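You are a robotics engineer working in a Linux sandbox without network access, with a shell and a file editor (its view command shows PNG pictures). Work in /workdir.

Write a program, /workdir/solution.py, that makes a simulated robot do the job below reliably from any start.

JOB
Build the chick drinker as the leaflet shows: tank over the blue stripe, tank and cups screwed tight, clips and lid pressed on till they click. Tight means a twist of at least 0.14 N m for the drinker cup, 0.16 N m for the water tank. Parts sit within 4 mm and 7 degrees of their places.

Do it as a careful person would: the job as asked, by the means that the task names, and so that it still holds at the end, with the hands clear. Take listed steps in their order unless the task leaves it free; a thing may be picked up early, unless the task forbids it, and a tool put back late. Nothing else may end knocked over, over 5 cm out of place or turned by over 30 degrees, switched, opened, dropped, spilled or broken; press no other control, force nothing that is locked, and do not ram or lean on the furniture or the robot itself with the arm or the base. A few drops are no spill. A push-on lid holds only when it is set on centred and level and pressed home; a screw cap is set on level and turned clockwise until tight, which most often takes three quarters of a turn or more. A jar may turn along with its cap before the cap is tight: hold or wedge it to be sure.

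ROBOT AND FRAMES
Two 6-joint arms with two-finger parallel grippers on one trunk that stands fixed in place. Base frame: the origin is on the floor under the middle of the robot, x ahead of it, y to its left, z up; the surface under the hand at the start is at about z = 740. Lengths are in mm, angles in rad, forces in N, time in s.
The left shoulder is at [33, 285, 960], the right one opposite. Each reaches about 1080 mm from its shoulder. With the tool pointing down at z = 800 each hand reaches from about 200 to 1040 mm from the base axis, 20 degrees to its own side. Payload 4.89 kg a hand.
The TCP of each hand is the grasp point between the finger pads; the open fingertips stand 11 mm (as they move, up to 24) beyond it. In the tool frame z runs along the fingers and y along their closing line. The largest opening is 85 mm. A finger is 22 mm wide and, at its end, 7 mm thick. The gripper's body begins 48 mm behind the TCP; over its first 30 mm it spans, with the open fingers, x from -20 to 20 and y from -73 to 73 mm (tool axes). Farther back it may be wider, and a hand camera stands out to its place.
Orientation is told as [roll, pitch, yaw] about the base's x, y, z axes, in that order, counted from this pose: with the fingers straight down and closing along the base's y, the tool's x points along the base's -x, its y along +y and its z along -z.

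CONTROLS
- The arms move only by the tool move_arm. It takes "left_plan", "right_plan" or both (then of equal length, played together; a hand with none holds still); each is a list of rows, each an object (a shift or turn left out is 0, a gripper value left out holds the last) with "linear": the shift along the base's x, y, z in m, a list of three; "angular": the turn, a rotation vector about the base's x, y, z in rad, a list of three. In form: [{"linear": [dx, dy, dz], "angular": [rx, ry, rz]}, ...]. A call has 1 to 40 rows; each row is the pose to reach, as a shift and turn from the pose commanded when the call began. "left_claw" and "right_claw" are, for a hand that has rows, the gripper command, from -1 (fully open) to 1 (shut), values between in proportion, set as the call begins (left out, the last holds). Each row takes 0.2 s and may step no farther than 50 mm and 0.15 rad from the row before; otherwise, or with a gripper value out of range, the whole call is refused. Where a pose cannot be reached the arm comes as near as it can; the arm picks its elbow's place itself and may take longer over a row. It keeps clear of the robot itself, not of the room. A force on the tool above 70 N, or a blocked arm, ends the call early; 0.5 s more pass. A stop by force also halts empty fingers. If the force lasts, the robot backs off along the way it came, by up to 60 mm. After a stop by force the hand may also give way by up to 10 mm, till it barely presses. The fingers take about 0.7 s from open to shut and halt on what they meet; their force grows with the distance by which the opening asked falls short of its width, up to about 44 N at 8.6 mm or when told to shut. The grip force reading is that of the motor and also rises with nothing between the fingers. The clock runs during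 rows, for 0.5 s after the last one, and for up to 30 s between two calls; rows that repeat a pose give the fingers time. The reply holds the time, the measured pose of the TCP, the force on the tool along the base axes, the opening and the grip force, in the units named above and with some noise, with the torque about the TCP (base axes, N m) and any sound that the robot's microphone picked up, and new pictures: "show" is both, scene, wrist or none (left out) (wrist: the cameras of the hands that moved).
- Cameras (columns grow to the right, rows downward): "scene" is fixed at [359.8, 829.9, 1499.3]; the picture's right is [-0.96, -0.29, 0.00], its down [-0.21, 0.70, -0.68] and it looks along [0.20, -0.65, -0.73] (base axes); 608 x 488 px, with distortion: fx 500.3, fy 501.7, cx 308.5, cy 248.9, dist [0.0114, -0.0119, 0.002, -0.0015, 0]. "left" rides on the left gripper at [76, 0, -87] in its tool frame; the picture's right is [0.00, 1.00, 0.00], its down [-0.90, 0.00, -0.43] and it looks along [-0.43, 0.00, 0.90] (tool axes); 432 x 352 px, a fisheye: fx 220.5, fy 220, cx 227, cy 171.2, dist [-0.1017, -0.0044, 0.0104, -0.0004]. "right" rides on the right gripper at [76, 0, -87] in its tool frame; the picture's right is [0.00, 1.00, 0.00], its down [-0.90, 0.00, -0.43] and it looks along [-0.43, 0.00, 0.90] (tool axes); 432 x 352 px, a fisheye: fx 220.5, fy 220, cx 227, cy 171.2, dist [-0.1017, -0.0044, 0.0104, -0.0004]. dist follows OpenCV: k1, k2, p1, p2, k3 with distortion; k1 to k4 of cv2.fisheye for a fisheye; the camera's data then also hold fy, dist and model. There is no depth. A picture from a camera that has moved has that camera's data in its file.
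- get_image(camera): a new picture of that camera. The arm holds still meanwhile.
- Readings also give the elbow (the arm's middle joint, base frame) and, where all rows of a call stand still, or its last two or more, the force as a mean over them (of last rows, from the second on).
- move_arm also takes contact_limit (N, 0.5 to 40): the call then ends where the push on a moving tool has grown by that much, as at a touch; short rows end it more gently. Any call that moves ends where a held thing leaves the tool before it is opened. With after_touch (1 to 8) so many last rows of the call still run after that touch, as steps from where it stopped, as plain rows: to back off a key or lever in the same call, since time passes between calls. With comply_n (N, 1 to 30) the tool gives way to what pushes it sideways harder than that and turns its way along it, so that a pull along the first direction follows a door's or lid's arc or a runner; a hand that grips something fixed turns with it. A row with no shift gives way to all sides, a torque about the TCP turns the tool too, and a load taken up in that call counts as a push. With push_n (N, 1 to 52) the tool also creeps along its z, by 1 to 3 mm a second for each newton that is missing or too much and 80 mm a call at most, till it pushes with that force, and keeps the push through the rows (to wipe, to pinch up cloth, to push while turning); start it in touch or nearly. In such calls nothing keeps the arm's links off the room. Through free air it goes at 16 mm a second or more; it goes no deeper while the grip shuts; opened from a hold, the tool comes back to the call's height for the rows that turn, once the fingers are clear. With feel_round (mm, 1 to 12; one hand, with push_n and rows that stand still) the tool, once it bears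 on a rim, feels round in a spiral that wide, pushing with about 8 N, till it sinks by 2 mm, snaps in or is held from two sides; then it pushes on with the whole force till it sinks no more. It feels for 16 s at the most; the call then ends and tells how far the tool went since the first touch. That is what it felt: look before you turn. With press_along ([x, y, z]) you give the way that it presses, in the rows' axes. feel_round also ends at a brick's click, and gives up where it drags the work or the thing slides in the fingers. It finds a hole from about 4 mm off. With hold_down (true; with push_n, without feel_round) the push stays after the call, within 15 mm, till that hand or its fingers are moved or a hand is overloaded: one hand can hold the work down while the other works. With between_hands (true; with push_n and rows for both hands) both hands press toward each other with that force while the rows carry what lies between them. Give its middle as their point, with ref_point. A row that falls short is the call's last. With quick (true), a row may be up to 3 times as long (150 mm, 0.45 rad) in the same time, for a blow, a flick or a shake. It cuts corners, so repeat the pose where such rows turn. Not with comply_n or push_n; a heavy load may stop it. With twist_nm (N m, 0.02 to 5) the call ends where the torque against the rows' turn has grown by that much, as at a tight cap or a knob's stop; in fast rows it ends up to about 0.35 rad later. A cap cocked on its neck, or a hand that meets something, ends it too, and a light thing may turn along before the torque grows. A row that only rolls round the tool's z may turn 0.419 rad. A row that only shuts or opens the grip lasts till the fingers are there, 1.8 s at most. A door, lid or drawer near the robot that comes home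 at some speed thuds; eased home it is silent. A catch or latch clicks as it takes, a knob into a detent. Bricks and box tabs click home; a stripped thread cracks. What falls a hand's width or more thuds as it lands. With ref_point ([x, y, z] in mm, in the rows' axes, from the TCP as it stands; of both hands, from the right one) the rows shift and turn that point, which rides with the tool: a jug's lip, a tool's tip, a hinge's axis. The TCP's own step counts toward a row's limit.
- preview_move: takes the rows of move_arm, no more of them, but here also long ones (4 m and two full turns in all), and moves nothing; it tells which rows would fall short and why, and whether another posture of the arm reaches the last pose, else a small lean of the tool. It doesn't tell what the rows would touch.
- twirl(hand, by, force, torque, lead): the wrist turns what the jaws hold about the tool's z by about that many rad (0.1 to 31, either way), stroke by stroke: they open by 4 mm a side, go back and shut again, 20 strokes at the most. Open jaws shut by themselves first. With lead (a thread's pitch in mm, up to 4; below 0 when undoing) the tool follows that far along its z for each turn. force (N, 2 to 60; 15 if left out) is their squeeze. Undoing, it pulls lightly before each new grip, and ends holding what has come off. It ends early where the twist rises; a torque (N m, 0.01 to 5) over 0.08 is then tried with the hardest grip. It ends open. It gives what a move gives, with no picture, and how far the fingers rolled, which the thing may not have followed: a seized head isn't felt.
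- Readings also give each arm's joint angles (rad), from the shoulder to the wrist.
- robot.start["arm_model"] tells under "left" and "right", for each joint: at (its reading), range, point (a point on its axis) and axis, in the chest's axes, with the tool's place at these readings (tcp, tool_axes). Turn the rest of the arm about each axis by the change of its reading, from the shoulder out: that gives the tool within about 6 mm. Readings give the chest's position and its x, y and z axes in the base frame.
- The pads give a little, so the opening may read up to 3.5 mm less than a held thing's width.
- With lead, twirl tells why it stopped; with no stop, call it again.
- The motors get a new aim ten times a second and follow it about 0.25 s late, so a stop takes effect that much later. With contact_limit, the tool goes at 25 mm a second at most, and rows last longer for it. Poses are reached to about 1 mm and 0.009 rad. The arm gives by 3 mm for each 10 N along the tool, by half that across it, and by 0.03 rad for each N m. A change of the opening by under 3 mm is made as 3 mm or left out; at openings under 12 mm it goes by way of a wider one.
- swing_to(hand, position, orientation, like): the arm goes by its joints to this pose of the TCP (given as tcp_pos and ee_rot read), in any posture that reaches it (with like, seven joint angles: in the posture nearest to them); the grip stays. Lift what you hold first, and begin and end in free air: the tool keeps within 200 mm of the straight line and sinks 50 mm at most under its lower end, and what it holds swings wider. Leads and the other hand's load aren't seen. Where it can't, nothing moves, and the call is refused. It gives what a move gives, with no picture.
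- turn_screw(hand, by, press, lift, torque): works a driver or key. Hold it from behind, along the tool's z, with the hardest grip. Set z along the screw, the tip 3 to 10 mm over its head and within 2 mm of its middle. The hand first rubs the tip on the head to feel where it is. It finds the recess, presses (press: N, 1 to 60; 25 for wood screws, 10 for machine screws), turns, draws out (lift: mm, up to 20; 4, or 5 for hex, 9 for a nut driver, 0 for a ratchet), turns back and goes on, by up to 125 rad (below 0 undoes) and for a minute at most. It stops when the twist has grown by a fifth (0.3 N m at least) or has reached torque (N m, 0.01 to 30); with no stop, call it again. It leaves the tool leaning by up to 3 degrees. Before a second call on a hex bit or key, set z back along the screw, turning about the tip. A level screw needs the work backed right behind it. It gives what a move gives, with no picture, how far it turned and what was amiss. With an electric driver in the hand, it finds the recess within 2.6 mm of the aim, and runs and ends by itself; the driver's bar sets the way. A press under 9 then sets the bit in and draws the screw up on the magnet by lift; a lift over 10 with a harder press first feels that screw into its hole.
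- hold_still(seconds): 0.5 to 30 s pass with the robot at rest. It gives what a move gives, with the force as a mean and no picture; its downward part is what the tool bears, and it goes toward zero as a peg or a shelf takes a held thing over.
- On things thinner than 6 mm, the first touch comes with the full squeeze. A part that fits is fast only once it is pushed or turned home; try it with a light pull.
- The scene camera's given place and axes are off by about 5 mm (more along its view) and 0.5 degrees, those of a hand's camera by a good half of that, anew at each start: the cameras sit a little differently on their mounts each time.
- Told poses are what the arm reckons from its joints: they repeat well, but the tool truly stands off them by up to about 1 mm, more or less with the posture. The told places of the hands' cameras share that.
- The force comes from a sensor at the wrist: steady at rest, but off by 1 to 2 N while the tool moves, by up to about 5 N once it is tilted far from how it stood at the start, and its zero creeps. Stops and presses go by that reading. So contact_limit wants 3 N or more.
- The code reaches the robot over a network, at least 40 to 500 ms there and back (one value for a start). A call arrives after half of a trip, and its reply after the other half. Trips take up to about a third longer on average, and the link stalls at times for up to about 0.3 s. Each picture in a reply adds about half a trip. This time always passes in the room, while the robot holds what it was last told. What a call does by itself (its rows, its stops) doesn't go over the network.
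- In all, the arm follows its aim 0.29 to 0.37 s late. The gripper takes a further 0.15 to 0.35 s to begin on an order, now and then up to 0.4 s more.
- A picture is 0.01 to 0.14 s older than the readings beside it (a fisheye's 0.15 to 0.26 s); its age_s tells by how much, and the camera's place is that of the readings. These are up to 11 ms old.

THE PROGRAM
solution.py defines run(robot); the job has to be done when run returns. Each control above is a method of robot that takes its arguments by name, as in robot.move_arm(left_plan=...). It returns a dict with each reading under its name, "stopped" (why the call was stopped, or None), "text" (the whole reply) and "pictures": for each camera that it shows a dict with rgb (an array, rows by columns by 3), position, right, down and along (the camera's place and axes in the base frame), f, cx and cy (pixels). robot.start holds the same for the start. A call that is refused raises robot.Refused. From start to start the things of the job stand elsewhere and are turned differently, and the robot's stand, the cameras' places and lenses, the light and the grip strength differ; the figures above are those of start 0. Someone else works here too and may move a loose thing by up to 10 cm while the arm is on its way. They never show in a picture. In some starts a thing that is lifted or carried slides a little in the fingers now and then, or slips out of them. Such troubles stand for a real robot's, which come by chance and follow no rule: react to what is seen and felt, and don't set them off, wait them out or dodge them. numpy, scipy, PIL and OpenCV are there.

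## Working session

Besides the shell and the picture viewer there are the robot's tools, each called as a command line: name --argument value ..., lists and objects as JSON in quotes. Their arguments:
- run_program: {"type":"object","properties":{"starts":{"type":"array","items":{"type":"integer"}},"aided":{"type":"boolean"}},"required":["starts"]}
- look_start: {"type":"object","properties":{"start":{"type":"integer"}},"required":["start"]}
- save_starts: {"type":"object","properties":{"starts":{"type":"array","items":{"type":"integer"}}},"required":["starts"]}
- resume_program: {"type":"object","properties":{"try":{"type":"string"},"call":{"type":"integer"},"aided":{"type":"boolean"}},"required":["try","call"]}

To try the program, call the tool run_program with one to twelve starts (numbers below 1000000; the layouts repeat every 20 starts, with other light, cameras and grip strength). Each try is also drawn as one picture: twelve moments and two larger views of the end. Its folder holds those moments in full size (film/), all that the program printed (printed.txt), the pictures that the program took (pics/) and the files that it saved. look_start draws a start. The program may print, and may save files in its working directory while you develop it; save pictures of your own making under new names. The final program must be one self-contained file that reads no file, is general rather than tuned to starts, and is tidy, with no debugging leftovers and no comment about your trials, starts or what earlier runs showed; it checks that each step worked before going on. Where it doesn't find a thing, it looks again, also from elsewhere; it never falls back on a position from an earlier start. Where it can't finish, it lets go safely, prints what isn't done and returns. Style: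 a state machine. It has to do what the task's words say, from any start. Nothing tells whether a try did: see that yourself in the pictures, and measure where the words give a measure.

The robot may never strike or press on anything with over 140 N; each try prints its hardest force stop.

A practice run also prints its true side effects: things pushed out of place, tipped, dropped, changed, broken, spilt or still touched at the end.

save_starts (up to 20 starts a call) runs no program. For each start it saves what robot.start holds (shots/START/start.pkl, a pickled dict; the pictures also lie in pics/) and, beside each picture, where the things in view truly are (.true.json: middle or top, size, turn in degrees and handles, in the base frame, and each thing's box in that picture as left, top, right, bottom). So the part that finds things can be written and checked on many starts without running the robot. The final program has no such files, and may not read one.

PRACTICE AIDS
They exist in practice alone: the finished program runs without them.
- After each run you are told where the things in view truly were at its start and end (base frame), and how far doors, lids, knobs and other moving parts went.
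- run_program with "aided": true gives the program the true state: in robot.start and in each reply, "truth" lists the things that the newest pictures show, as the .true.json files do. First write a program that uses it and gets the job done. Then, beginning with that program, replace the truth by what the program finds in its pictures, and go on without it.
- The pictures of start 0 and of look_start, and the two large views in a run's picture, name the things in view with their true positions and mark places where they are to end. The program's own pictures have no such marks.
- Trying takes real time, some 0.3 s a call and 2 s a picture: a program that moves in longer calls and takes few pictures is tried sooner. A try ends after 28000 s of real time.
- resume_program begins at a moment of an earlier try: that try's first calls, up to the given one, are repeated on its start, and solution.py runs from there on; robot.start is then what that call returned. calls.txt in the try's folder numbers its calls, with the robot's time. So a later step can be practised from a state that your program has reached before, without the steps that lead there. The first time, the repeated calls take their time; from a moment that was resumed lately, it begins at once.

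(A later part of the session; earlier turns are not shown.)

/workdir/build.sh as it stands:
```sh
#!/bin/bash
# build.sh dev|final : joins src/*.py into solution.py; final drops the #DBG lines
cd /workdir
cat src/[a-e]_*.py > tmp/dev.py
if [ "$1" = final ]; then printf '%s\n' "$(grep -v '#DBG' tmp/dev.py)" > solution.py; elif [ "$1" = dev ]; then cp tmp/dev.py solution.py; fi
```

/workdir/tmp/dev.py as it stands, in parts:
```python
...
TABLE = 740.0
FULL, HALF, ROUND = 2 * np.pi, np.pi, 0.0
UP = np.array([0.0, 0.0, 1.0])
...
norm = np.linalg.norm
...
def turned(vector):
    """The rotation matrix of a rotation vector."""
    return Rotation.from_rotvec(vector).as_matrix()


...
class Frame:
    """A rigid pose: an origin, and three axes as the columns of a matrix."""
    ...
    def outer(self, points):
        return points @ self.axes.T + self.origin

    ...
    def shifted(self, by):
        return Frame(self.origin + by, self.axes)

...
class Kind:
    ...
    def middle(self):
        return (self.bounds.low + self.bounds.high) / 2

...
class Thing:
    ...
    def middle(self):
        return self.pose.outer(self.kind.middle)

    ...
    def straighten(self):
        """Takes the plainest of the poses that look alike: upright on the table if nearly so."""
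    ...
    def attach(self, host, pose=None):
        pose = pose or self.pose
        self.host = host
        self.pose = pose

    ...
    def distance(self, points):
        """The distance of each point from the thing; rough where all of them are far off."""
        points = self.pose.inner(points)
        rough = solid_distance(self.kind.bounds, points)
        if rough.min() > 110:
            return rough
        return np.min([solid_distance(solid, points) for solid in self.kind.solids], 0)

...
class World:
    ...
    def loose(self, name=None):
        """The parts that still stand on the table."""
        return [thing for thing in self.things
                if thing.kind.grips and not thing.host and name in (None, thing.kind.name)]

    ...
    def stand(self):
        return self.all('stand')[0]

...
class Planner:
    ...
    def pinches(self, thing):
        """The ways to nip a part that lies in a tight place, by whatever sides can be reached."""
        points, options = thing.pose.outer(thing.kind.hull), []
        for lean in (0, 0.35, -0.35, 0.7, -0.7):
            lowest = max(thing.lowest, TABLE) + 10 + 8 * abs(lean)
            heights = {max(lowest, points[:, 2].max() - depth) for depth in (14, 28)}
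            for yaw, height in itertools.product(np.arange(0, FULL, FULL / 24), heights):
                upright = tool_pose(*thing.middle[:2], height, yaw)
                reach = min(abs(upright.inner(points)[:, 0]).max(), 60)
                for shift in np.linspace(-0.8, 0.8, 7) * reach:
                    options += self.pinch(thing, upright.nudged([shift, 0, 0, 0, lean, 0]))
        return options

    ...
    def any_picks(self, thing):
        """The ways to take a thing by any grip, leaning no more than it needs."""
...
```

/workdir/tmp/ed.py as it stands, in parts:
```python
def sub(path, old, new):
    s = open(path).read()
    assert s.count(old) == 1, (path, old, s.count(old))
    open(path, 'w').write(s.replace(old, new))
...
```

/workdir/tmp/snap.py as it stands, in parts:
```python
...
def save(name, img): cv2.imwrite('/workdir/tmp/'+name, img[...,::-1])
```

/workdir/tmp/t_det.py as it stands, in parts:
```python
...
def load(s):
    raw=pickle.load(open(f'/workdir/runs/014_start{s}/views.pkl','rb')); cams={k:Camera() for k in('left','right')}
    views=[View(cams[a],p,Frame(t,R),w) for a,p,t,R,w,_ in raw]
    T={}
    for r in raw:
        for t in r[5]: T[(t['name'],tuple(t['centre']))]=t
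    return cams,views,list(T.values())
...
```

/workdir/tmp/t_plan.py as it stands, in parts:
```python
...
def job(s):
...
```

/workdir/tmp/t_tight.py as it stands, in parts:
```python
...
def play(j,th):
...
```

```bash
cd /workdir; python3 -c "
from PIL import Image
ims=[Image.open('runs/034_start70/pics/%s_left.png'%n) for n in (948,950,953)]
W=sum(i.width for i in ims);m=Image.new('RGB',(W,ims[0].height));x=0
for i in ims: m.paste(i,(x,0));x+=i.width
m.save('tmp/v.png')"; ls tmp/*.py; cat tmp/t_tight.py
```

```text
tmp/cam.py
tmp/col.py
tmp/collect.py
tmp/crop.py
tmp/dev.py
tmp/drops.py
tmp/dropstat.py
tmp/e40.py
tmp/e41.py
tmp/e42.py
tmp/e43.py
tmp/e44.py
tmp/e45.py
tmp/e46.py
tmp/ed.py
tmp/exp_drop.py
tmp/exp_inject.py
tmp/exp_inject2.py
tmp/exp_pop.py
tmp/fitc.py
tmp/fitp.py
tmp/g1.py
tmp/g2.py
tmp/g3.py
tmp/geo.py
tmp/lay.py
tmp/leaf.py
tmp/lib0.py
tmp/lib1.py
tmp/mk_resume.py
tmp/ov.py
tmp/packs.py
tmp/snap.py
tmp/survey.py
tmp/t1.py
tmp/t2.py
tmp/t3.py
tmp/t4.py
tmp/t5.py
tmp/t65.py
tmp/t65b.py
tmp/t_col.py
tmp/t_crop.py
tmp/t_crop2.py
tmp/t_dbg.py
tmp/t_det.py
tmp/t_det2.py
tmp/t_fl.py
tmp/t_grip.py
tmp/t_held.py
tmp/t_held2.py
tmp/t_held3.py
tmp/t_held4.py
tmp/t_held5.py
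tmp/t_hue.py
tmp/t_lay.py
tmp/t_mem.py
tmp/t_p2.py
tmp/t_plan.py
tmp/t_poke.py
tmp/t_poke2.py
tmp/t_r2.py
tmp/t_right.py
tmp/t_route.py
tmp/t_sits.py
tmp/t_stray.py
tmp/t_table.py
tmp/t_tight.py
# planner with parts dropped in tight places
from t_plan import *
import dev; dev.log=lambda *a:0
POST=dict(clip=[(0,0,0),(180,0,0),(0,90,0),(90,0,0)],plug=[(0,0,0),(0,90,0),(0,-90,0)],cup=[(0,0,0),(0,180,0),(0,54,0),(0,90,0)],float=[(0,0,0),(0,103,0)],
  strainer=[(0,0,0),(0,180,0),(0,79,0)],lid=[(0,0,0),(0,135,0),(0,180,0)],tank=[(0,0,0),(0,90,0),(0,180,0)],pipe=[(0,0,0),(90,0,0),(-90,0,0)])
def case(seed, where):
    rnd=np.random.default_rng(seed); s=seed%20; j=job(s); W=j.world; k=rnd.integers(len(j.seats))
    for seat in j.seats[:k]:
        th=W.loose(seat.part)[0]; th.attach(seat.bearer,seat.pose); seat.thing=th
    seat=j.seat=j.seats[k]; parts=W.loose(seat.part); th=parts[rnd.integers(len(parts))]
    for o in parts:
        if o is not th: W.things.remove(o)
    p0=th.pose.origin; st=W.stand
    post=POST[seat.part][rnd.integers(len(POST[seat.part]))]
    others=[t for t in W.things if t is not th]
    for _ in range(20000):
        ax=turned(UP*rnd.uniform(0,FULL))@turned(np.radians(post))
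        if where=='open': p=p0+np.r_[rnd.normal(0,50,2),0]
        elif where=='part': 
            lo=[t for t in W.loose() if t is not th] or [st]
            p=lo[rnd.integers(len(lo))].pose.origin+np.r_[rnd.normal(0,60,2),0]
        else: p=st.pose.origin+np.r_[rnd.uniform(-1,1,2)*(200,330),0]
        pose=Frame(p,ax); pts=pose.outer(th.kind.hull); pose=pose.shifted(UP*(TABLE+40.3*(where=='ledge')-pts[:,2].min())); pts=pose.outer(th.kind.hull)
        if where=='ledge':
            if st.kind.bounds.flat_distance(st.pose.inner(pose.outer(th.kind.middle)))>-3: continue
            pts=pts[pts[:,2]>TABLE+43]
        gap=min(t.distance(pts).min() for t in others)
        th.pose=pose
        if gap>0.5 and min(th.distance(t.pose.outer(t.kind.hull)).min() for t in others)>0.2 and (where in('open','ledge') or (st.distance(pts).min() if where=='wall' else gap)<15): break
    else: return None
    if post==(0,0,0) and where!='ledge': th.straighten()
    return j,th,post
def play(j,th):
    P=j.planner; o=[]; seat=j.seat
    def go(arm,goal,w):
        for b in j.arms:
            if b is not arm: b.pose=j.parking(b)
        P.route(arm,goal,w); arm.pose=goal
    try:
        for k in range(7):
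            pk=j.early_fetch() or j.choose_pick(seat) or j.clear_way()
            if not pk: raise Trouble('no pick')
            arm,t=pk.arm,pk.thing; go(arm,pk.lookout,pk.grip.width+14); hold=pk.hold; t.host,t.offset,arm.load=arm,hold,t
            o.append(arm.side[0].upper()+(t.kind.name[:3] if t is not th else '')+('P' if pk.grip.give else '~' if pk.spot else '')+'%.1f'%pk.tool.lean)
            if not pk.spot: return True,o
            go(arm,(pk.spot*hold.inverse()).shifted(UP*60),pk.grip.width); t.host=None; t.offset=pk.spot; arm.load=None
            if pk.spot.tilt<(0.7 if t.kind.name=="pipe" else min(0.5,13/t.kind.bounds.high[2]))+.01: t.pose=Frame.upright(*t.middle[:2],TABLE,t.pose.yaw)
            else: t.pose=t.pose.shifted(UP*(TABLE-t.lowest))
            t.straighten()
        raise Trouble('loop')
    except Trouble as e: return False,o+[str(e)]
if __name__=='__main__':
    where=sys.argv[1]; n=ok=0
    for seed in (range(int(sys.argv[2]),int(sys.argv[3])) if len(sys.argv)==4 else map(int,sys.argv[2].split(','))):
        c=case(seed,where)
        if not c: continue
        j,th,post=c; t0=time.time(); rel=(th.middle-j.world.stand.pose.origin).round(); pos=th.middle.round()
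        good,o=play(j,th); n+=1; ok+=good
        print('ok  ' if good else 'FAIL',where,seed,th.kind.name,post,'rel',rel,'x',pos[0],'%.0fs'%(time.time()-t0),*o,flush=True)
    print(where,ok,'of',n)
```

View /workdir/tmp/v.png

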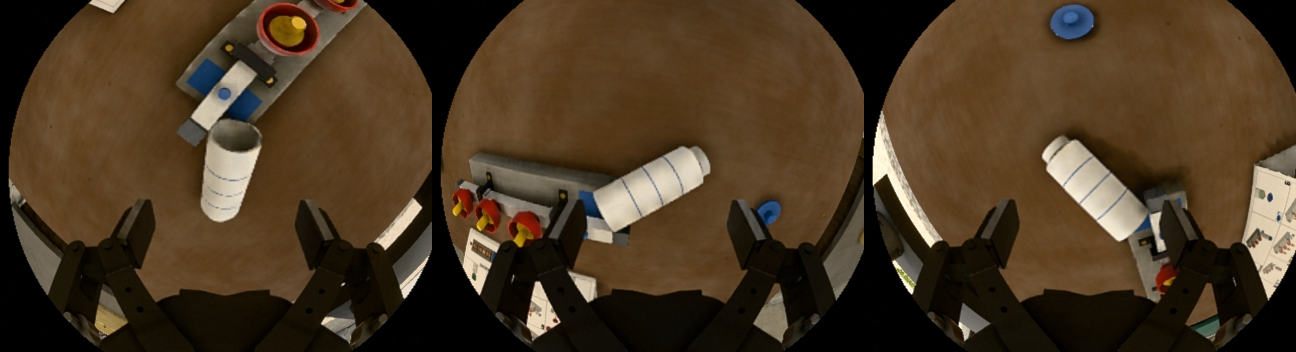

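View /workdir/runs/034_start70/film.png

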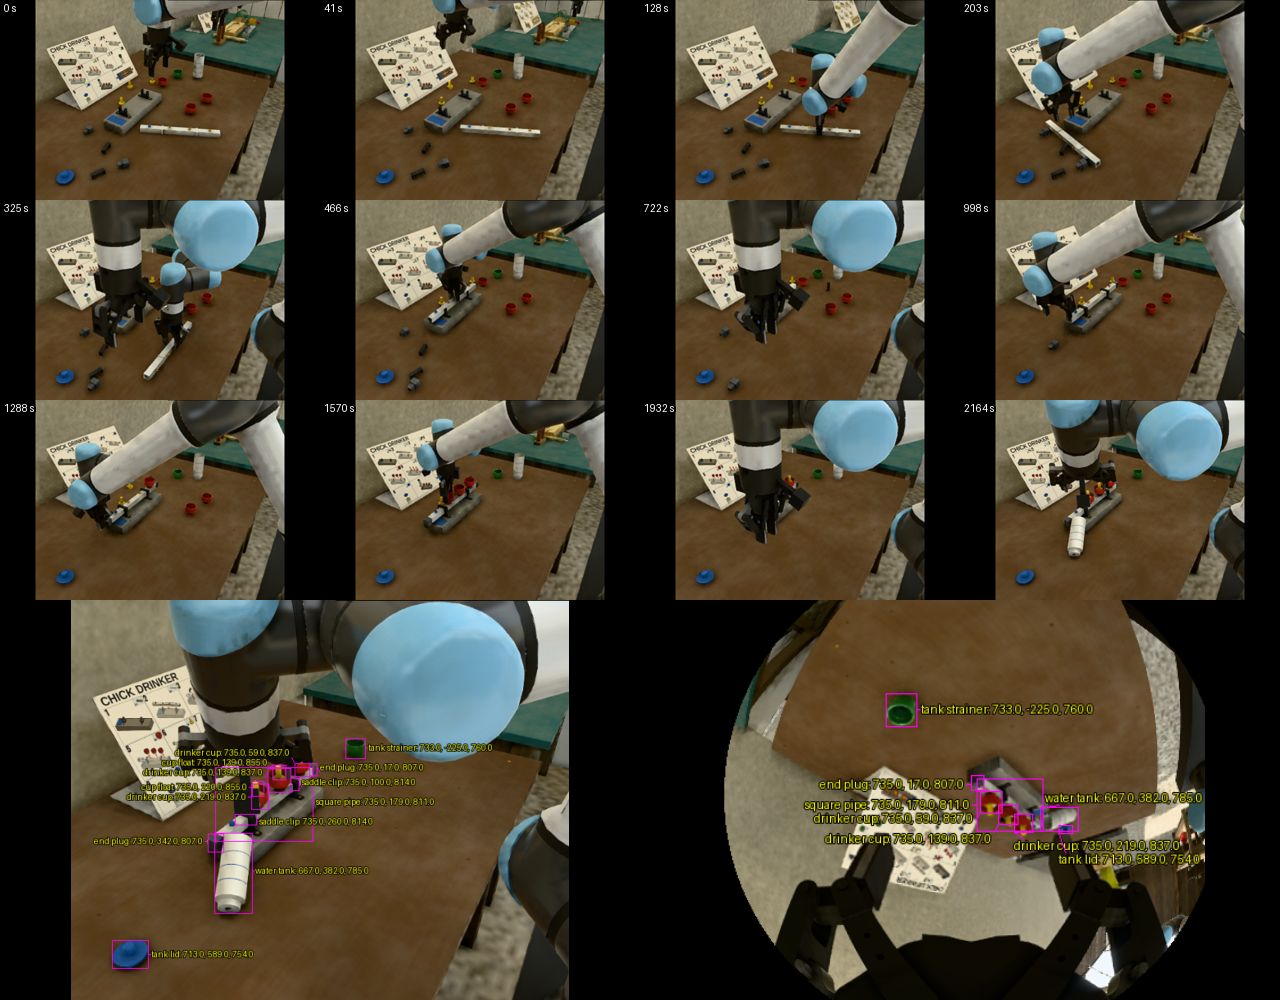

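```bash
cd /workdir; sed -n 305,325p src/c_arm.py; cat src/a_geometry.py
```

```text
    def picks(self, arm, thing, grip, hold, least):
        """The ways to take a standing thing with this hold."""
        tools = [thing.pose * Frame.upright(0, 0, 0, turn) * hold.inverse()
                 for turn in ((0,) if thing.kind.period else thing.kind.turns)]
        return [pick for tool in tools if (pick := self.pick(arm, thing, grip, tool, least))]

    def straddles(self, tool, width, thing):
        """Whether the open fingers get round the thing without touching it."""
        balls = np.vstack([finger_balls(round(width + more)) + (0, 0, -rise, 0)
                           for more, rise in ((6, 0), (self.SPREAD, 12), (self.SPREAD, 24))])
        return (thing.distance(tool.outer(balls[:, :3])) > balls[:, 3]).all()

    def righting_picks(self, thing, grip):
        """The ways to take a toppled thing, the better the more upright they can put it down."""
        turns = (0, HALF) if thing.kind.period else thing.kind.turns
        floor = max(thing.lowest, TABLE)
        if thing.kind.name == 'pipe':
            tools = [roll * self.gripping(grip, turn, 0, 13.5)
                     for roll in quarter_rolls(UP * grip.width / 2) for turn in turns]
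        else:
"""Builds the chick drinker in the order of the leaflet.

The hand cameras find the parts by colour and shape, are calibrated on them, and measure each part
and its seat by their edges just before use. A part that no arm can take straight to its seat is
first set down within better reach. The work is a state machine, see Job. Lengths are in mm.
"""
import contextlib
import enum
import functools
import itertools
import operator
import re
from dataclasses import dataclass

import cv2
import numpy as np
from scipy import ndimage
from scipy.spatial.transform import Rotation
import builtins, pickle, time  #DBG
LOG = open('log.txt', 'w')  #DBG
np.set_printoptions(precision=2, suppress=True, linewidth=200)  #DBG
def log(*a): builtins.print(*a, file=LOG, flush=True)  #DBG

TABLE = 740.0
FULL, HALF, ROUND = 2 * np.pi, np.pi, 0.0
UP = np.array([0.0, 0.0, 1.0])
TOOL_DOWN = np.diag([-1.0, 1.0, -1.0])
norm = np.linalg.norm
first = operator.itemgetter(0)


class Trouble(Exception):
    """A step did not go as it should."""


# ------------------------------------------------------------------------------------ geometry

def turned(vector):
    """The rotation matrix of a rotation vector."""
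    return Rotation.from_rotvec(vector).as_matrix()


def turn_of(matrix):
    """The rotation vector of a rotation matrix."""
    return Rotation.from_matrix(matrix).as_rotvec()


class Frame:
    """A rigid pose: an origin, and three axes as the columns of a matrix."""

    def __init__(self, origin=(0, 0, 0), axes=np.eye(3)):
        self.origin = np.array(origin, float)
        self.axes = np.array(axes, float)

    @staticmethod
    def upright(x, y, z, yaw=0.0):
        cos, sin = np.cos(yaw), np.sin(yaw)
        return Frame((x, y, z), [[cos, -sin, 0], [sin, cos, 0], [0, 0, 1]])

    def __mul__(self, other):
        return Frame(self.outer(other.origin), self.axes @ other.axes)

    def inverse(self):
        return Frame(self.inner(np.zeros(3)), self.axes.T)

    def outer(self, points):
        return points @ self.axes.T + self.origin

    def inner(self, points):
        return (points - self.origin) @ self.axes

    def shifted(self, by):
        return Frame(self.origin + by, self.axes)

    def nudged(self, twist):
        """This pose after a shift and a turn, both in its own axes."""
        return self * Frame(twist[:3], turned(twist[3:]))

    def near(self, other, distance, angle):
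        return (norm(self.origin - other.origin) < distance
                and np.trace(self.axes.T @ other.axes) > 1 + 2 * np.cos(angle))

    @property
    def yaw(self):
        return np.arctan2(-self.axes[0, 1], self.axes[1, 1])

    @property
    def tilt(self):
        """How far a thing in this pose is off upright."""
        return np.arccos(np.clip(self.axes[2, 2], -1, 1))

    @property
    def lean(self):
        """How far a tool in this pose is off pointing down."""
        return HALF - self.tilt
    def __repr__(self): return '<%.1f %.1f %.1f y%.3f t%.3f>' % (*self.origin, self.yaw, self.tilt if self.tilt < 1.7 else -self.lean)  #DBG


def tool_pose(x, y, z, yaw):
    return Frame.upright(x, y, z, yaw) * Frame(axes=TOOL_DOWN)


def quarter_rolls(middle):
    """The four poses that a thing takes as it is rolled about a line along x through this point."""
    return [Frame(middle, turned([count * HALF / 2, 0, 0])) * Frame(-middle) for count in range(4)]


def spaced(low, high):
    return np.linspace(low, high, int((high - low) / 20) + 2)


def circle(count):
    """Level unit vectors, evenly spread."""
    angles = np.linspace(0, FULL, count, endpoint=False)
    return np.c_[np.cos(angles), np.sin(angles), np.zeros(count)]


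class Box:
    """A block between the given bounds; foot tells whether its lowest edges show."""

    def __init__(self, x, y, z, foot=False):
        self.low, self.high = np.sort(np.array([x, y, z], float)).T
        self.foot = foot
        points, tangents = [], []
        for axis, length in enumerate(self.high - self.low):
            count = int(min(length / 2.5, 10 + length / 12)) * (length >= 5)
            for one, other in itertools.product((self.low, self.high), repeat=2):
                line = np.empty((count, 3))
                line[:, axis] = np.linspace(self.low[axis] + 2, self.high[axis] - 2, count)
                line[:, axis - 1], line[:, axis - 2] = one[axis - 1], other[axis - 2]
                points.append(line)
                tangents.append(np.tile(np.eye(3)[axis], (count, 1)))
        self.lines = np.vstack(points), np.vstack(tangents)
        self.hull = np.array(list(itertools.product(*map(spaced, self.low, self.high))))

    def edges(self, eye):
        """Points on the edges that an eye may see, and the edges' directions there."""
        return self.lines

    def passage(self, points, ways):
        """The fractions of their ways at which rays from points enter and leave the solid."""
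        low, high = (self.low + 0.1 - points) / ways, (self.high - 0.1 - points) / ways
        return np.minimum(low, high).max(1), np.maximum(low, high).min(1)

    def flat_distance(self, points):
        """The signed distance from the solid's outline as seen from above."""
        beyond = np.maximum(self.low - points, points - self.high)[..., :2]
        return norm(np.maximum(beyond, 0), axis=-1) + np.minimum(beyond.max(-1), 0)


class Drum:
    """An upright cylinder; bore is the radius of its open mouth, foot as for Box."""

    def __init__(self, radius, z, x=0.0, y=0.0, bore=0.0, foot=False):
        self.radius, self.middle = radius, np.array([x, y], float)
        self.low = np.array([x - radius, y - radius, z[0]])
        self.high = np.array([x + radius, y + radius, z[1]])
        self.foot = foot
        self.rims = [(radius, z[0]), (radius, z[1])] + [(bore, z[1])] * (bore > 0)
        self.hull = np.vstack([radius * circle(16) + (x, y, level) for level in spaced(*z)])

    def edges(self, eye):
        points, tangents = [], []
        ring = circle(4 * int(3 + self.radius / 3))
        for radius, z in self.rims:
            points.append(radius * ring + (*self.middle, z))
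            tangents.append(np.cross(UP, ring))
        way = eye[:2] - self.middle
        heights = np.arange(self.low[2] + 2.5, self.high[2] - 2, 2 + self.high[2] / 50)
        if norm(way) > 1.5 * self.radius:
            for side in (-1, 1):
                angle = np.arctan2(way[1], way[0]) + side * np.arccos(self.radius / norm(way))
                flank = self.middle + self.radius * np.array([np.cos(angle), np.sin(angle)])
                points.append(np.c_[np.tile(flank, (len(heights), 1)), heights])
                tangents.append(np.tile(UP, (len(heights), 1)))
        return np.vstack(points), np.vstack(tangents)

    def passage(self, points, ways):
        start, way = points[:, :2] - self.middle, ways[:, :2]
        square, mixed = (way * way).sum(1), (start * way).sum(1)
        root = np.sqrt(mixed ** 2 - square * ((start * start).sum(1) - (self.radius - 0.1) ** 2))
        low = (self.low[2] + 0.1 - points[:, 2]) / ways[:, 2]
        high = (self.high[2] - 0.1 - points[:, 2]) / ways[:, 2]
        return (np.maximum((-mixed - root) / square, np.minimum(low, high)),
                np.minimum((root - mixed) / square, np.maximum(low, high)))

    def flat_distance(self, points):
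        return norm(points[..., :2] - self.middle, axis=-1) - self.radius


def solid_distance(solid, points):
    """The distance of points from a box or drum, below zero inside it."""
    flat = solid.flat_distance(points)
    upright = np.maximum(solid.low[2] - points[..., 2], points[..., 2] - solid.high[2])
    outside = np.hypot(np.maximum(flat, 0), np.maximum(upright, 0))
    return outside + np.minimum(np.maximum(flat, upright), 0)


# --------------------------------------------------------------------------------- the things

@dataclass(frozen=True)
class Mark:
    """A colour expected at height z: within the solid (band None) or in a band round it."""
    colour: str
    z: float
    solids: tuple
    band: tuple = None
    weight: float = 1.0


@dataclass(frozen=True)
class Grip:
    """How the jaws sit on a part."""
    width: float
    tips: float = 0.0  # their height over its foot
    along: float = 0.0  # the shift along the pads
    turn: float = 0.0
    give: float = 0.0  # how much narrower the part may get as it turns between them


@dataclass(frozen=True, eq=False)
class Kind:
    """A sort of thing, about the middle of its foot.

    It looks the same after a turn by period, which is 0 if it is round. The first mark has its
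    main colour, the first grip is the one to assemble it with, and badges are coloured points
    that tell its ends apart. A square one also looks the same when rolled on to its next side.
    """
    name: str
    count: int
    period: float
    solids: tuple
    marks: tuple
    grips: tuple = ()
    badges: tuple = ()
    square: bool = False

    def bounds(self):
        low = np.min([solid.low for solid in self.solids], 0)
        return Box(*np.c_[low, np.max([solid.high for solid in self.solids], 0)])

    def hull(self):
        """Points all over its surface."""
        return np.vstack([solid.hull for solid in self.solids])

    def middle(self):
        return (self.bounds.low + self.bounds.high) / 2

    @property
    def colour(self):
        return self.marks[0].colour

    @property
    def shaded(self):
        """A colour that takes in its shaded sides too."""
        return dict(black='dark', grey='dull', light='pale').get(self.colour, self.colour)

    @property
    def turns(self):
        """The turns about its upright after which it looks the same."""
        return np.arange(0, FULL - 0.01, self.period or FULL / 24)

    @property
    def radius(self):
        return norm(self.bounds.high[:2]) if self.period else self.bounds.high[0]


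def on_table(colour, *slices):
    """Marks for solids of one colour, sliced at given heights, with bare table round them."""
    marks = [Mark(colour, z, solids) for z, *solids in slices]
    return (*marks, *(Mark('table', z, solids, (4, 13), 1 / len(slices)) for z, *solids in slices))


def both(size):
    return -size, size


SADDLES, BLUE_STUD, BRASS_STUDS = (-80, 80), -122, (-40, 40, 120)


def define_kinds():
    """The kinds of things, in the order in which they are looked for."""
    base, stripe = Box(both(150), both(50), (0, 40)), Box((-140, -104), both(40), (39, 40.2))
    saddles = []
    for x in SADDLES:
        span = (x - 7, x + 7)
        saddles += [Box(span, both(36.5), (39, 42)), Box(span, both(11.5), (39, 56))]
        for side in (-1, 1):
            saddles += [Box(span, (11.5 * side, 18 * side), (40, 78)),
                        Drum(3.9, (41, 44), x, 28 * side)]
    yield Kind('stand', 1, FULL, (base, stripe, *saddles),
               (Mark('light', 40, [Box((-60, 60), both(45), (0, 40))]), Mark('blue', 40, [stripe]),
                Mark('table', 30, [base], (4, 16), 0.7)),
               badges=[('blue', (-122, y, 40.5)) for y in (-33, 33)])

    marks = [Mark('paper', 0, [Box((2, 40), both(210), (0, 1))]),
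             Mark('table', 0, [Box((-18, -2), both(210), (0, 1))])]
    for side in (-1, 1):
        marks += [Mark('paper', 0, [Box((2, 25), (185 * side, 210 * side), (0, 1))], None, 0.6),
                  Mark('table', 0, [Box((-5, 15), (213 * side, 240 * side), (0, 1))], None, 0.6)]
    slope = [Box((z / 2, 205), both(218), (z, z + 27)) for z in range(0, 270, 27)]
    yield Kind('leaflet', 1, FULL, slope, marks)

    brim, bowl = Drum(25.1, (26, 38), bore=22.7), Drum(24.2, (13, 27), foot=True)
    yield Kind('cup', 3, ROUND, (brim, bowl, Drum(11, (0, 14))),
               on_table('red', (16, bowl), (36, brim)), [Grip(50, 20)])

    disc, stem = Drum(15, (3, 12.5)), Drum(6.1, (12, 42))
    yield Kind('float', 3, ROUND, (disc, stem, Drum(13, (0, 3.5))), on_table('yellow', (7, disc)),
               [Grip(12.7, 26.5), Grip(30, 4)])

    collar, basket = Drum(27, (24, 40), bore=23.5), Drum(23, (0, 25))
    yield Kind('strainer', 1, ROUND, (collar, basket),
               on_table('green', (8, basket), (38, collar)), [Grip(54, 26.5)])

    cover, knob = Drum(27, (6, 10)), Drum(9, (9, 28))
    yield Kind('lid', 1, ROUND, (cover, knob, Drum(22, (0, 7))), on_table('blue', (8, cover)),
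               [Grip(18, 14.5), Grip(54, 3)])

    tube = Box(both(160), both(11), (0, 22))
    studs = [Drum(5.2, (22, 26.5), x, foot=True) for x in BRASS_STUDS]
    studs.append(Drum(5.9, (22, 30), BLUE_STUD, foot=True))
    ribs = [Box((66.5 * end, 72.5 * end), (10 * side, 14 * side), (0, 22))
            for end in (-1, 1) for side in (-1, 1)]
    yield Kind('pipe', 1, FULL, (tube, *studs, *ribs), on_table('light', (20, tube)),
               [Grip(22, 7)], [('blue', (BLUE_STUD, 0, 30.5))])

    barrel = Drum(27, (14, 140), bore=24)
    yield Kind('tank', 1, ROUND, (barrel, Drum(14, (0, 15))),
               (*on_table('pale', (25, barrel)), Mark('pale', 135, [barrel])),
               [Grip(54, 112)])

    bridge = Box(both(7), both(22.5), (15, 19), foot=True)
    legs = [Box(both(7), (19.3 * side, 22.5 * side), (0, 19)) for side in (-1, 1)]
    yield Kind('clip', 2, HALF, (bridge, *legs), on_table('black', (16, bridge)),
               [Grip(45, 5), Grip(14, 5, turn=HALF / 2)])

    head, spigot = Box((-2, 18), both(12), (0, 24)), Box((-18, -1), both(7.8), (4.2, 19.8), True)
    yield Kind('plug', 2, FULL, (head, spigot), on_table('grey', (14, head, spigot)),
               [Grip(24, 5, along=10), Grip(36, 4, turn=HALF / 2)], square=True)


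KINDS = {kind.name: kind for kind in define_kinds()}


class Thing:
    """One thing and where it is: on the table, or borne by a host (a thing or an arm)."""

    def __init__(self, kind, pose):
        self.kind, self.host, self.offset = kind, None, pose

    @property
    def pose(self):
        return self.host.pose * self.offset if self.host else self.offset

    @pose.setter
    def pose(self, pose):
        self.offset = self.host.pose.inverse() * pose if self.host else pose

    @property
    def middle(self):
        return self.pose.outer(self.kind.middle)

    @property
    def stands(self):
        """Whether it is upright on the table."""
        return self.pose.tilt < 0.01 and abs(self.pose.origin[2] - TABLE) < 0.1

    @property
    def held(self):
        return bool(self.host) and not isinstance(self.host, Thing)

    @property
    def lowest(self):
        return self.pose.outer(self.kind.hull)[:, 2].min()

    def straighten(self):
        """Takes the plainest of the poses that look alike: upright on the table if nearly so."""
        kind, pose = self.kind, self.pose
        if kind.square:
            rolled = [pose * roll for roll in quarter_rolls(kind.middle)]
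            pose = min(rolled, key=lambda option: option.tilt)
        if not kind.period:
            pose = pose * Frame.upright(0, 0, 0, np.arctan2(pose.axes[2, 1], pose.axes[2, 0]))
        if pose.tilt < 0.2 and pose.outer(kind.bounds.hull * (1, 1, 0))[:, 2].max() < TABLE + 10:
            pose = Frame.upright(*pose.outer(kind.middle)[:2], TABLE, pose.yaw)
        self.pose = pose

    def attach(self, host, pose=None):
        pose = pose or self.pose
        self.host = host
        self.pose = pose

    @contextlib.contextmanager
    def imagined(self, pose):
        """Puts the thing at this pose for the time of a with block."""
        state = self.host, self.offset
        self.host, self.offset = None, pose
        try:
            yield
        finally:
            self.host, self.offset = state

    def rests_on(self, other):
        return self is other or isinstance(self.host, Thing) and self.host.rests_on(other)

    def distance(self, points):
        """The distance of each point from the thing; rough where all of them are far off."""
        points = self.pose.inner(points)
        rough = solid_distance(self.kind.bounds, points)
        if rough.min() > 110:
            return rough
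        return np.min([solid_distance(solid, points) for solid in self.kind.solids], 0)

    def depth(self, eye, points):
        """After what fraction of the way to each point a ray from the eye meets the thing."""
        pose = self.pose
        eye = pose.inner(eye)[None]
        ways = pose.inner(points) - eye

        def meeting(solid):
            with np.errstate(all='ignore'):
                enter, leave = solid.passage(eye, ways)
            return np.where(leave > np.maximum(enter, 0), enter, np.inf)

        rough = meeting(self.kind.bounds)
        if np.isinf(rough).all():
            return rough
        return np.min([meeting(solid) for solid in self.kind.solids], 0)
    def __repr__(self): return self.kind.name + repr(self.pose)  #DBG


def fingertip(width):
    """How far the fingertips stand beyond the TCP at this opening."""
    return float(np.interp(width, (21, 42, 64, 85), (23.6, 21.6, 17.5, 11)))


@functools.lru_cache(64)
def finger_balls(width):
    """Balls (x, y, z, radius) in the tool frame that cover the fingers and the palm."""
    gap, tip = width / 2, fingertip(width)
    joint, knuckle = (gap + 26, tip - 47), (51 + 0.17 * width, -67 - 0.15 * width)
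    finger = [(x, gap + 3.5, tip - 4.5, 5) for x in (-7, 0, 7)]
    finger += [(x, gap + 5.5, tip - back, 6.5) for x in (-6, 6) for back in (13, 22, 31)]
    links = [(gap + 8, tip - 45), (gap + 17, tip - 47), *np.linspace(joint, knuckle, 4)]
    finger += [(x, *place, 9.5) for x in (-7, 7) for place in links]
    finger.append((0, gap / 2 + 10, tip / 2 - 66, 21))
    finger = np.array(finger)
    return np.vstack([finger, finger * (1, -1, 1, 1), (0, 0, -90, 41)])


def finger_floor(tool, width):
    """The height of the fingers' lowest point."""
    balls = finger_balls(round(width))
    return (tool.outer(balls[:, :3])[:, 2] - balls[:, 3]).min()


BODY_BALLS = np.array([(0, 0, -125, 43), (0, 0, -165, 43), (0, 0, -205, 43), (0, 0, -242, 62),
                       (78, 0, -100, 28), (55, 0, -128, 24), (-42, 0, -150, 30)], float)
```

```bash
cd /workdir; cat tmp/t_plan.py; ls runs/034_start70/inspect* | tail -2; python3 - <<'E'
import pickle,glob,numpy as np
for s in range(20):
    d=pickle.load(open(f'shots/{s}/start.pkl','rb'))
    p=d['pictures']['scene']; print(s,np.round(p['position']),np.round(p['along'],2))
E
```

```text
# planner on the 20 true layouts, no robot
import sys,os,time,pickle; os.chdir('/workdir'); sys.path.insert(0,'tmp'); from lay import L; os.chdir('tmp')
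from dev import *
import dev; dev.log=lambda *a:0
class Rob:
    start=pickle.load(open('/workdir/shots/0/start.pkl','rb'))
class Top:
    def is_bare(s,x,y,r): return x-r>s.x0
def job(s):
    j=Job(Rob); W=j.world
    for t in L[s]:
        n=t['name'].split()[-1]
        if n in KINDS and n!='leaflet': W.things.append(Thing(KINDS[n],Frame.upright(*t['centre'][:2],740,np.radians(t['yaw']))))
    st=W.all('stand')[0].pose.origin; W.is_bare=lambda p,r: p[0]-r>st[0]-400
    LF={2:(988,16,-93),4:(1136,95,-91),7:(1114,32,-88),12:(1127,94,-91),15:(1071,-66,-83),18:(1132,160,-94),8:(1005,-70,-90),11:(993,201,-90)}
    x,y,a=LF.get(s,(st[0]+310,st[1]-60,-90)); W.things.append(Thing(KINDS['leaflet'],Frame.upright(x,y,740,np.radians(a+90))*Frame((-96.5,0,0))))
    j.seats=leaflet_steps(W.all('stand')[0])
    for a in j.arms: a.pose=j.parking(a)
    return j
if __name__=='__main__':
  for s in map(int,sys.argv[1:]) if len(sys.argv)>1 else range(20):
    j=job(s); P=j.planner; o=[]; t0=time.time(); zmax=0
    def go(arm,goal,w):
        global zmax
        for b in j.arms:
            if b is not arm: P.route(b,j.parking(b),60); b.pose=j.parking(b)
        r=P.route(arm,goal,w); arm.pose=goal
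    try:
      for seat in j.seats:
        j.seat=seat
        for k in range(6):
            pk=j.early_fetch() or j.choose_pick(seat) or j.clear_way()
            if not pk: raise Trouble('no pick '+seat.part)
            arm,th=pk.arm,pk.thing; hold=pk.hold; go(arm,pk.lookout,pk.grip.width+14); th.host,th.offset,arm.load=arm,pk.hold,th
            gap=P.clearance(arm,[pk.tool],pk.grip.width+14)
            o.append(arm.side[0].upper()+th.kind.name[:3]+('~' if pk.spot else '')+(f'{np.degrees(pk.tool.lean):.0f}' if pk.tool.lean>.01 else '')+(f'[{gap:.0f}]' if gap<12 else ''))
            if pk.spot:
                go(arm,(pk.spot*hold.inverse()).shifted(UP*60),pk.grip.width); th.host=None; th.offset=pk.spot; arm.load=None; continue
            l=P.landing(arm,th,hold,pk.grip.width,seat); go(arm,l.lookout,pk.grip.width)
            arm.load=None; th.attach(seat.bearer,seat.pose*l.turn); seat.thing=th; arm.pose=(th.pose*hold.inverse()).shifted(UP*68); break
        else: raise Trouble('loop')
    except Trouble as e: o.append('TROUBLE '+str(e))
    print(s,f'{time.time()-t0:.0f}s',*o,flush=True)
runs/034_start70/inspect867.pkl
runs/034_start70/inspect892.pkl
0 [ 360.  830. 1499.] [ 0.2  -0.65 -0.73]
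1 [ 121. -346. 1595.] [ 0.53  0.4  -0.75]
2 [ 347.  776. 1641.] [ 0.21 -0.56 -0.8 ]
3 [ 114. 1182. 1614.] [ 0.37 -0.71 -0.6 ]
4 [ 479. -532. 1676.] [ 0.2   0.58 -0.79]
5 [ 106.  719. 1507.] [ 0.45 -0.59 -0.67]
6 [ 381.  890. 1426.] [ 0.15 -0.7  -0.7 ]
7 [ 294. -441. 1637.] [ 0.42  0.4  -0.81]
8 [ 459. -281. 1750.] [ 0.14  0.25 -0.96]
9 [ 445. -134. 1937.] [ 0.17 -0.07 -0.98]
10 [ 226. -283. 1682.] [ 0.38  0.4  -0.83]
11 [ 376. -104. 1873.] [ 0.24  0.22 -0.94]
12 [ 589.  269. 1854.] [ 0.18 -0.15 -0.97]
13 [ 585. -455. 1610.] [ 0.28  0.51 -0.81]
14 [ 303. -285. 1715.] [ 0.31  0.38 -0.87]
15 [ 569. -550. 1712.] [ 0.11  0.47 -0.87]
16 [ 292. -164. 1842.] [ 0.25  0.12 -0.96]
17 [ 149.  835. 1413.] [ 0.47 -0.68 -0.56]
18 [ 552.  806. 1528.] [ 0.24 -0.64 -0.73]
19 [ 404.  912. 1567.] [ 0.23 -0.63 -0.74]
```

```bash
cd /workdir; cat tmp/ed.py; cat > tmp/t_lean.py <<'E'
# planner with a long part propped on the stand
from t_tight import *
def lcase(seed):
    rnd=np.random.default_rng(seed); s=seed%20; j=job(s); W=j.world; name=('tank','tank','pipe','float','strainer')[seed//20%5]
    k=[x.part for x in j.seats].index(name)
    for seat in j.seats[:k]:
        th=W.loose(seat.part)[0]; th.attach(seat.bearer,seat.pose); seat.thing=th
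    seat=j.seat=j.seats[k]; parts=W.loose(seat.part); th=parts[0]
    for o in parts[1:]: W.things.remove(o)
    st=W.stand; others=[t for t in W.things if t is not th]
    for _ in range(200000):
        if name=='pipe': tilt=turned([0,rnd.uniform(.1,.3)*rnd.choice([-1,1]),0])@turned([rnd.integers(-1,2)*HALF/2,0,0])
        else: tilt=turned([0,HALF/2+rnd.uniform(.25,.7)*rnd.choice([-1,1]),0])
        ax=turned(UP*rnd.uniform(0,FULL))@tilt
        p=st.pose.origin+np.r_[rnd.uniform(-1,.3)*250,rnd.uniform(-1,1)*330,0]
        pose=Frame(p,ax); pts=pose.outer(th.kind.hull); pose=pose.shifted(UP*(TABLE-pts[:,2].min())); pts=pose.outer(th.kind.hull)
        d=st.distance(pts)
        if not 0.3<d.min()<3 or pts[d.argmin(),2]<TABLE+(36 if name in('tank','pipe') else 15): continue
        th.pose=pose
        if min(t.distance(pts).min() for t in others)>0.3 and min(th.distance(t.pose.outer(t.kind.hull)).min() for t in others)>0.2: 
            th.straighten(); return j,th
if __name__=='__main__':
    n=ok=0
    for seed in (range(int(sys.argv[1]),int(sys.argv[2])) if len(sys.argv)==3 else map(int,sys.argv[1].split(','))):
        c=lcase(seed)
        if not c: continue
        j,th=c; t0=time.time(); rel=(th.middle-j.world.stand.pose.origin).round(); pos=th.middle.round(); tl=th.pose.tilt
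        good,o=play(j,th); n+=1; ok+=good
        print('ok  ' if good else 'FAIL',seed,th.kind.name,'%.2f'%tl,'rel',rel,'x',pos[0],'%.0fs'%(time.time()-t0),*o,flush=True)
    print(ok,'of',n)
E
./build.sh; nproc; cd tmp; for i in 0 10 20 30; do (timeout 550 python3 t_lean.py $i $((i+10)) > lean_$i.txt 2>&1 &) ; done; sleep 200; cat lean_*.txt
```

```text
def sub(path, old, new):
    s = open(path).read()
    assert s.count(old) == 1, (path, old, s.count(old))
    open(path, 'w').write(s.replace(old, new))
def between(path, start, end, new):
    s = open(path).read()
    assert s.count(start) == 1, (start, s.count(start))
    i = s.index(start); j = s.index(end, i + 1)
    open(path, 'w').write(s[:i] + new + s[j:])
A, B, C, D = ['/workdir/src/%s.py' % n for n in ('a_geometry', 'b_vision', 'c_arm', 'd_job')]
2
ok   0 tank 1.06 rel [-77. -28.  51.] x 658.0 4s L~0.4 L0.0
FAIL 1 tank 1.92 rel [-77.  25.  49.] x 658.0 8s no pick
ok   2 tank 1.02 rel [-74. 160.  52.] x 611.0 4s Rstr~0.0 L~0.5 L0.0
ok   3 tank 2.11 rel [ -76. -133.   59.] x 659.0 8s RP0.0 L~0.7 L0.0
ok   4 tank 1.83 rel [-101.   42.   44.] x 734.0 4s R~0.9 L0.0
ok   5 tank 2.23 rel [-118.  103.   64.] x 567.0 5s L~0.1 R~0.8 L0.0
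ok   6 tank 1.91 rel [-111.   20.   49.] x 574.0 3s L~0.9 L0.0
ok   7 tank 1.91 rel [-101.   43.   49.] x 734.0 4s Rstr~0.0 R~0.9 L0.0
ok   8 tank 1.31 rel [-116.   38.   41.] x 619.0 4s Rstr~0.0 L~0.3 L0.0
ok   9 tank 1.21 rel [ -82. -108.   45.] x 753.0 4s Rstr~0.0 R~0.8 L0.0
9 of 10
ok   10 tank 1.93 rel [ 78. 138.  50.] x 813.0 8s LP0.0 L~0.6 L0.0
ok   11 tank 1.96 rel [-92. 111.  52.] x 643.0 5s Rstr~0.0 R~0.9 L0.0
ok   12 tank 1.83 rel [-112.  -27.   44.] x 723.0 6s Llid~0.7 L~0.9 L0.0
ok   13 tank 1.12 rel [-78.  16.  49.] x 707.0 7s R~0.8 R~0.8 L0.0
ok   14 tank 1.17 rel [-101.   77.   47.] x 734.0 4s L~0.2 L0.0
ok   15 tank 1.94 rel [ 91. -81.  51.] x 876.0 7s Rstr~0.0 R~0.2 R~0.8 L0.0
ok   16 tank 1.92 rel [-106.  -76.   49.] x 579.0 4s L~0.7 L0.0
ok   17 tank 2.25 rel [69. 14. 65.] x 854.0 8s LP0.0 L~0.5 L0.0
ok   18 tank 1.92 rel [-100.  -54.   49.] x 785.0 3s Rstr~0.4 L~0.9 L0.0
ok   19 tank 2.22 rel [-122.  -51.   64.] x 613.0 2s L~0.0 R~0.8 L0.0
10 of 10
ok   20 tank 2.18 rel [ 67. 126.  62.] x 802.0 6s L~0.3 L~0.8 L0.0
ok   21 tank 1.07 rel [-88. -37.  50.] x 647.0 4s L~0.3 L0.0
ok   22 tank 0.93 rel [112. 147.  55.] x 797.0 4s Rstr~0.0 L~0.3 L0.0
ok   23 tank 2.10 rel [-74. 104.  58.] x 661.0 7s LP0.0 R~0.8 L0.0
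ok   24 tank 1.83 rel [102.  95.  44.] x 937.0 6s L~0.1 L~0.8 L0.0
ok   25 tank 0.93 rel [110. -78.  55.] x 795.0 4s L~0.3 L0.0
ok   26 tank 1.89 rel [-109.  -44.   47.] x 576.0 4s R~0.8 L0.0
ok   27 tank 1.94 rel [  85. -169.   51.] x 920.0 7s Rstr~0.0 R~0.3 R~0.8 L0.0
ok   28 tank 1.24 rel [-80. -34.  44.] x 655.0 5s Rstr~0.0 L~0.3 L0.0
ok   29 tank 1.87 rel [111.  85.  47.] x 946.0 4s Rstr~0.0 L~0.3 R~0.8 L0.0
10 of 10
ok   30 tank 2.05 rel [ -57. -176.   56.] x 678.0 4s R~0.9 L0.0
ok   31 tank 1.89 rel [-94. -82.  48.] x 641.0 5s Rstr~0.0 R~0.8 L0.0
ok   32 tank 1.95 rel [ 73. 176.  51.] x 908.0 6s Llid~0.7 L~0.8 L0.0
ok   33 tank 1.00 rel [-77.  68.  53.] x 708.0 4s R~0.3 L0.0
ok   34 tank 1.85 rel [111. -38.  46.] x 946.0 6s L~0.4 L~0.8 L0.0
ok   35 tank 2.22 rel [-70. 120.  64.] x 715.0 7s Rstr~0.0 L~0.4 L~0.8 L0.0
ok   36 tank 1.95 rel [-86.  35.  51.] x 599.0 3s L~0.8 L0.0
ok   37 tank 2.25 rel [-68.  75.  65.] x 717.0 5s R~0.7 R~0.8 L0.0
ok   38 tank 1.83 rel [-102. -117.   44.] x 783.0 5s Rstr~0.4 L~0.9 L0.0
ok   39 tank 0.95 rel [108. -88.  55.] x 843.0 4s L~0.2 L0.0
10 of 10
```

```bash
cd /workdir/tmp; cat > t70.py <<'E'
from t_tight import *
import glob
f=sorted(glob.glob('/workdir/runs/034_start70/inspect*.pkl'))[-1]; d=pickle.load(open(f,'rb'))
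j=job(10); W=j.world
k=[x.part for x in j.seats].index('tank')
for seat in j.seats[:k]:
    th=W.loose(seat.part)[0]; th.attach(seat.bearer,seat.pose); seat.thing=th
print(W.stand, [t for t in W.loose()], [(n,o.round()) for n,o,a in d['things'] if n in('leaflet','lid','strainer','stand')])
j.seat=j.seats[k]; th=W.loose('tank')[0]
o=np.array([635.2,437.1,759.8]); z=np.array([668.01,381.25,786.27])-o; z/=norm(z); y=np.cross(UP,z); y/=norm(y)
th.pose=Frame(o,np.c_[np.cross(y,z),y,z]); th.straighten(); print(th)
P=j.planner
print(len(P.any_picks(th)), len(P.pinches(th)))
print(play(j,th))
E
python3 t70.py; python3 - <<'E'
from ed import *
sub(C,"""            lowest = max(thing.lowest, TABLE) + 10 + 8 * abs(lean)
            heights = {max(lowest, points[:, 2].max() - depth) for depth in (14, 28)}
""","""            lowest, top = max(thing.lowest, TABLE) + 10 + 8 * abs(lean), points[:, 2].max()
            heights = {max(lowest, z) for z in (top - 14, top - 28, min(top - 28, thing.middle[2]))}
""")
E
cd ..; ./build.sh; cd tmp; python3 t70.py; python3 t_lean.py 1
```

```text
stand<735.0 180.0 740.0 y-1.571 t0.000> [strainer<733.0 -225.0 740.0 y-2.461 t0.000>, tank<633.0 -280.0 740.0 y2.950 t0.000>, lid<713.0 589.0 740.0 y-3.089 t0.000>] [('stand', array([736., 179., 740.])), ('leaflet', array([948.,  85., 740.])), ('strainer', array([ 734., -226.,  740.])), ('lid', array([714., 589., 740.]))]
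tank<635.2 437.1 759.8 y2.102 t1.183>
0 0
(False, ['no pick'])
stand<735.0 180.0 740.0 y-1.571 t0.000> [strainer<733.0 -225.0 740.0 y-2.461 t0.000>, tank<633.0 -280.0 740.0 y2.950 t0.000>, lid<713.0 589.0 740.0 y-3.089 t0.000>] [('stand', array([736., 179., 740.])), ('leaflet', array([948.,  85., 740.])), ('strainer', array([ 734., -226.,  740.])), ('lid', array([714., 589., 740.]))]
tank<635.2 437.1 759.8 y2.102 t1.183>
0 93
(True, ['LP0.0', 'L~0.8', 'L0.0'])
ok   1 tank 1.92 rel [-77.  25.  49.] x 658.0 5s LP0.0 R~0.7 L0.0
1 of 1
```

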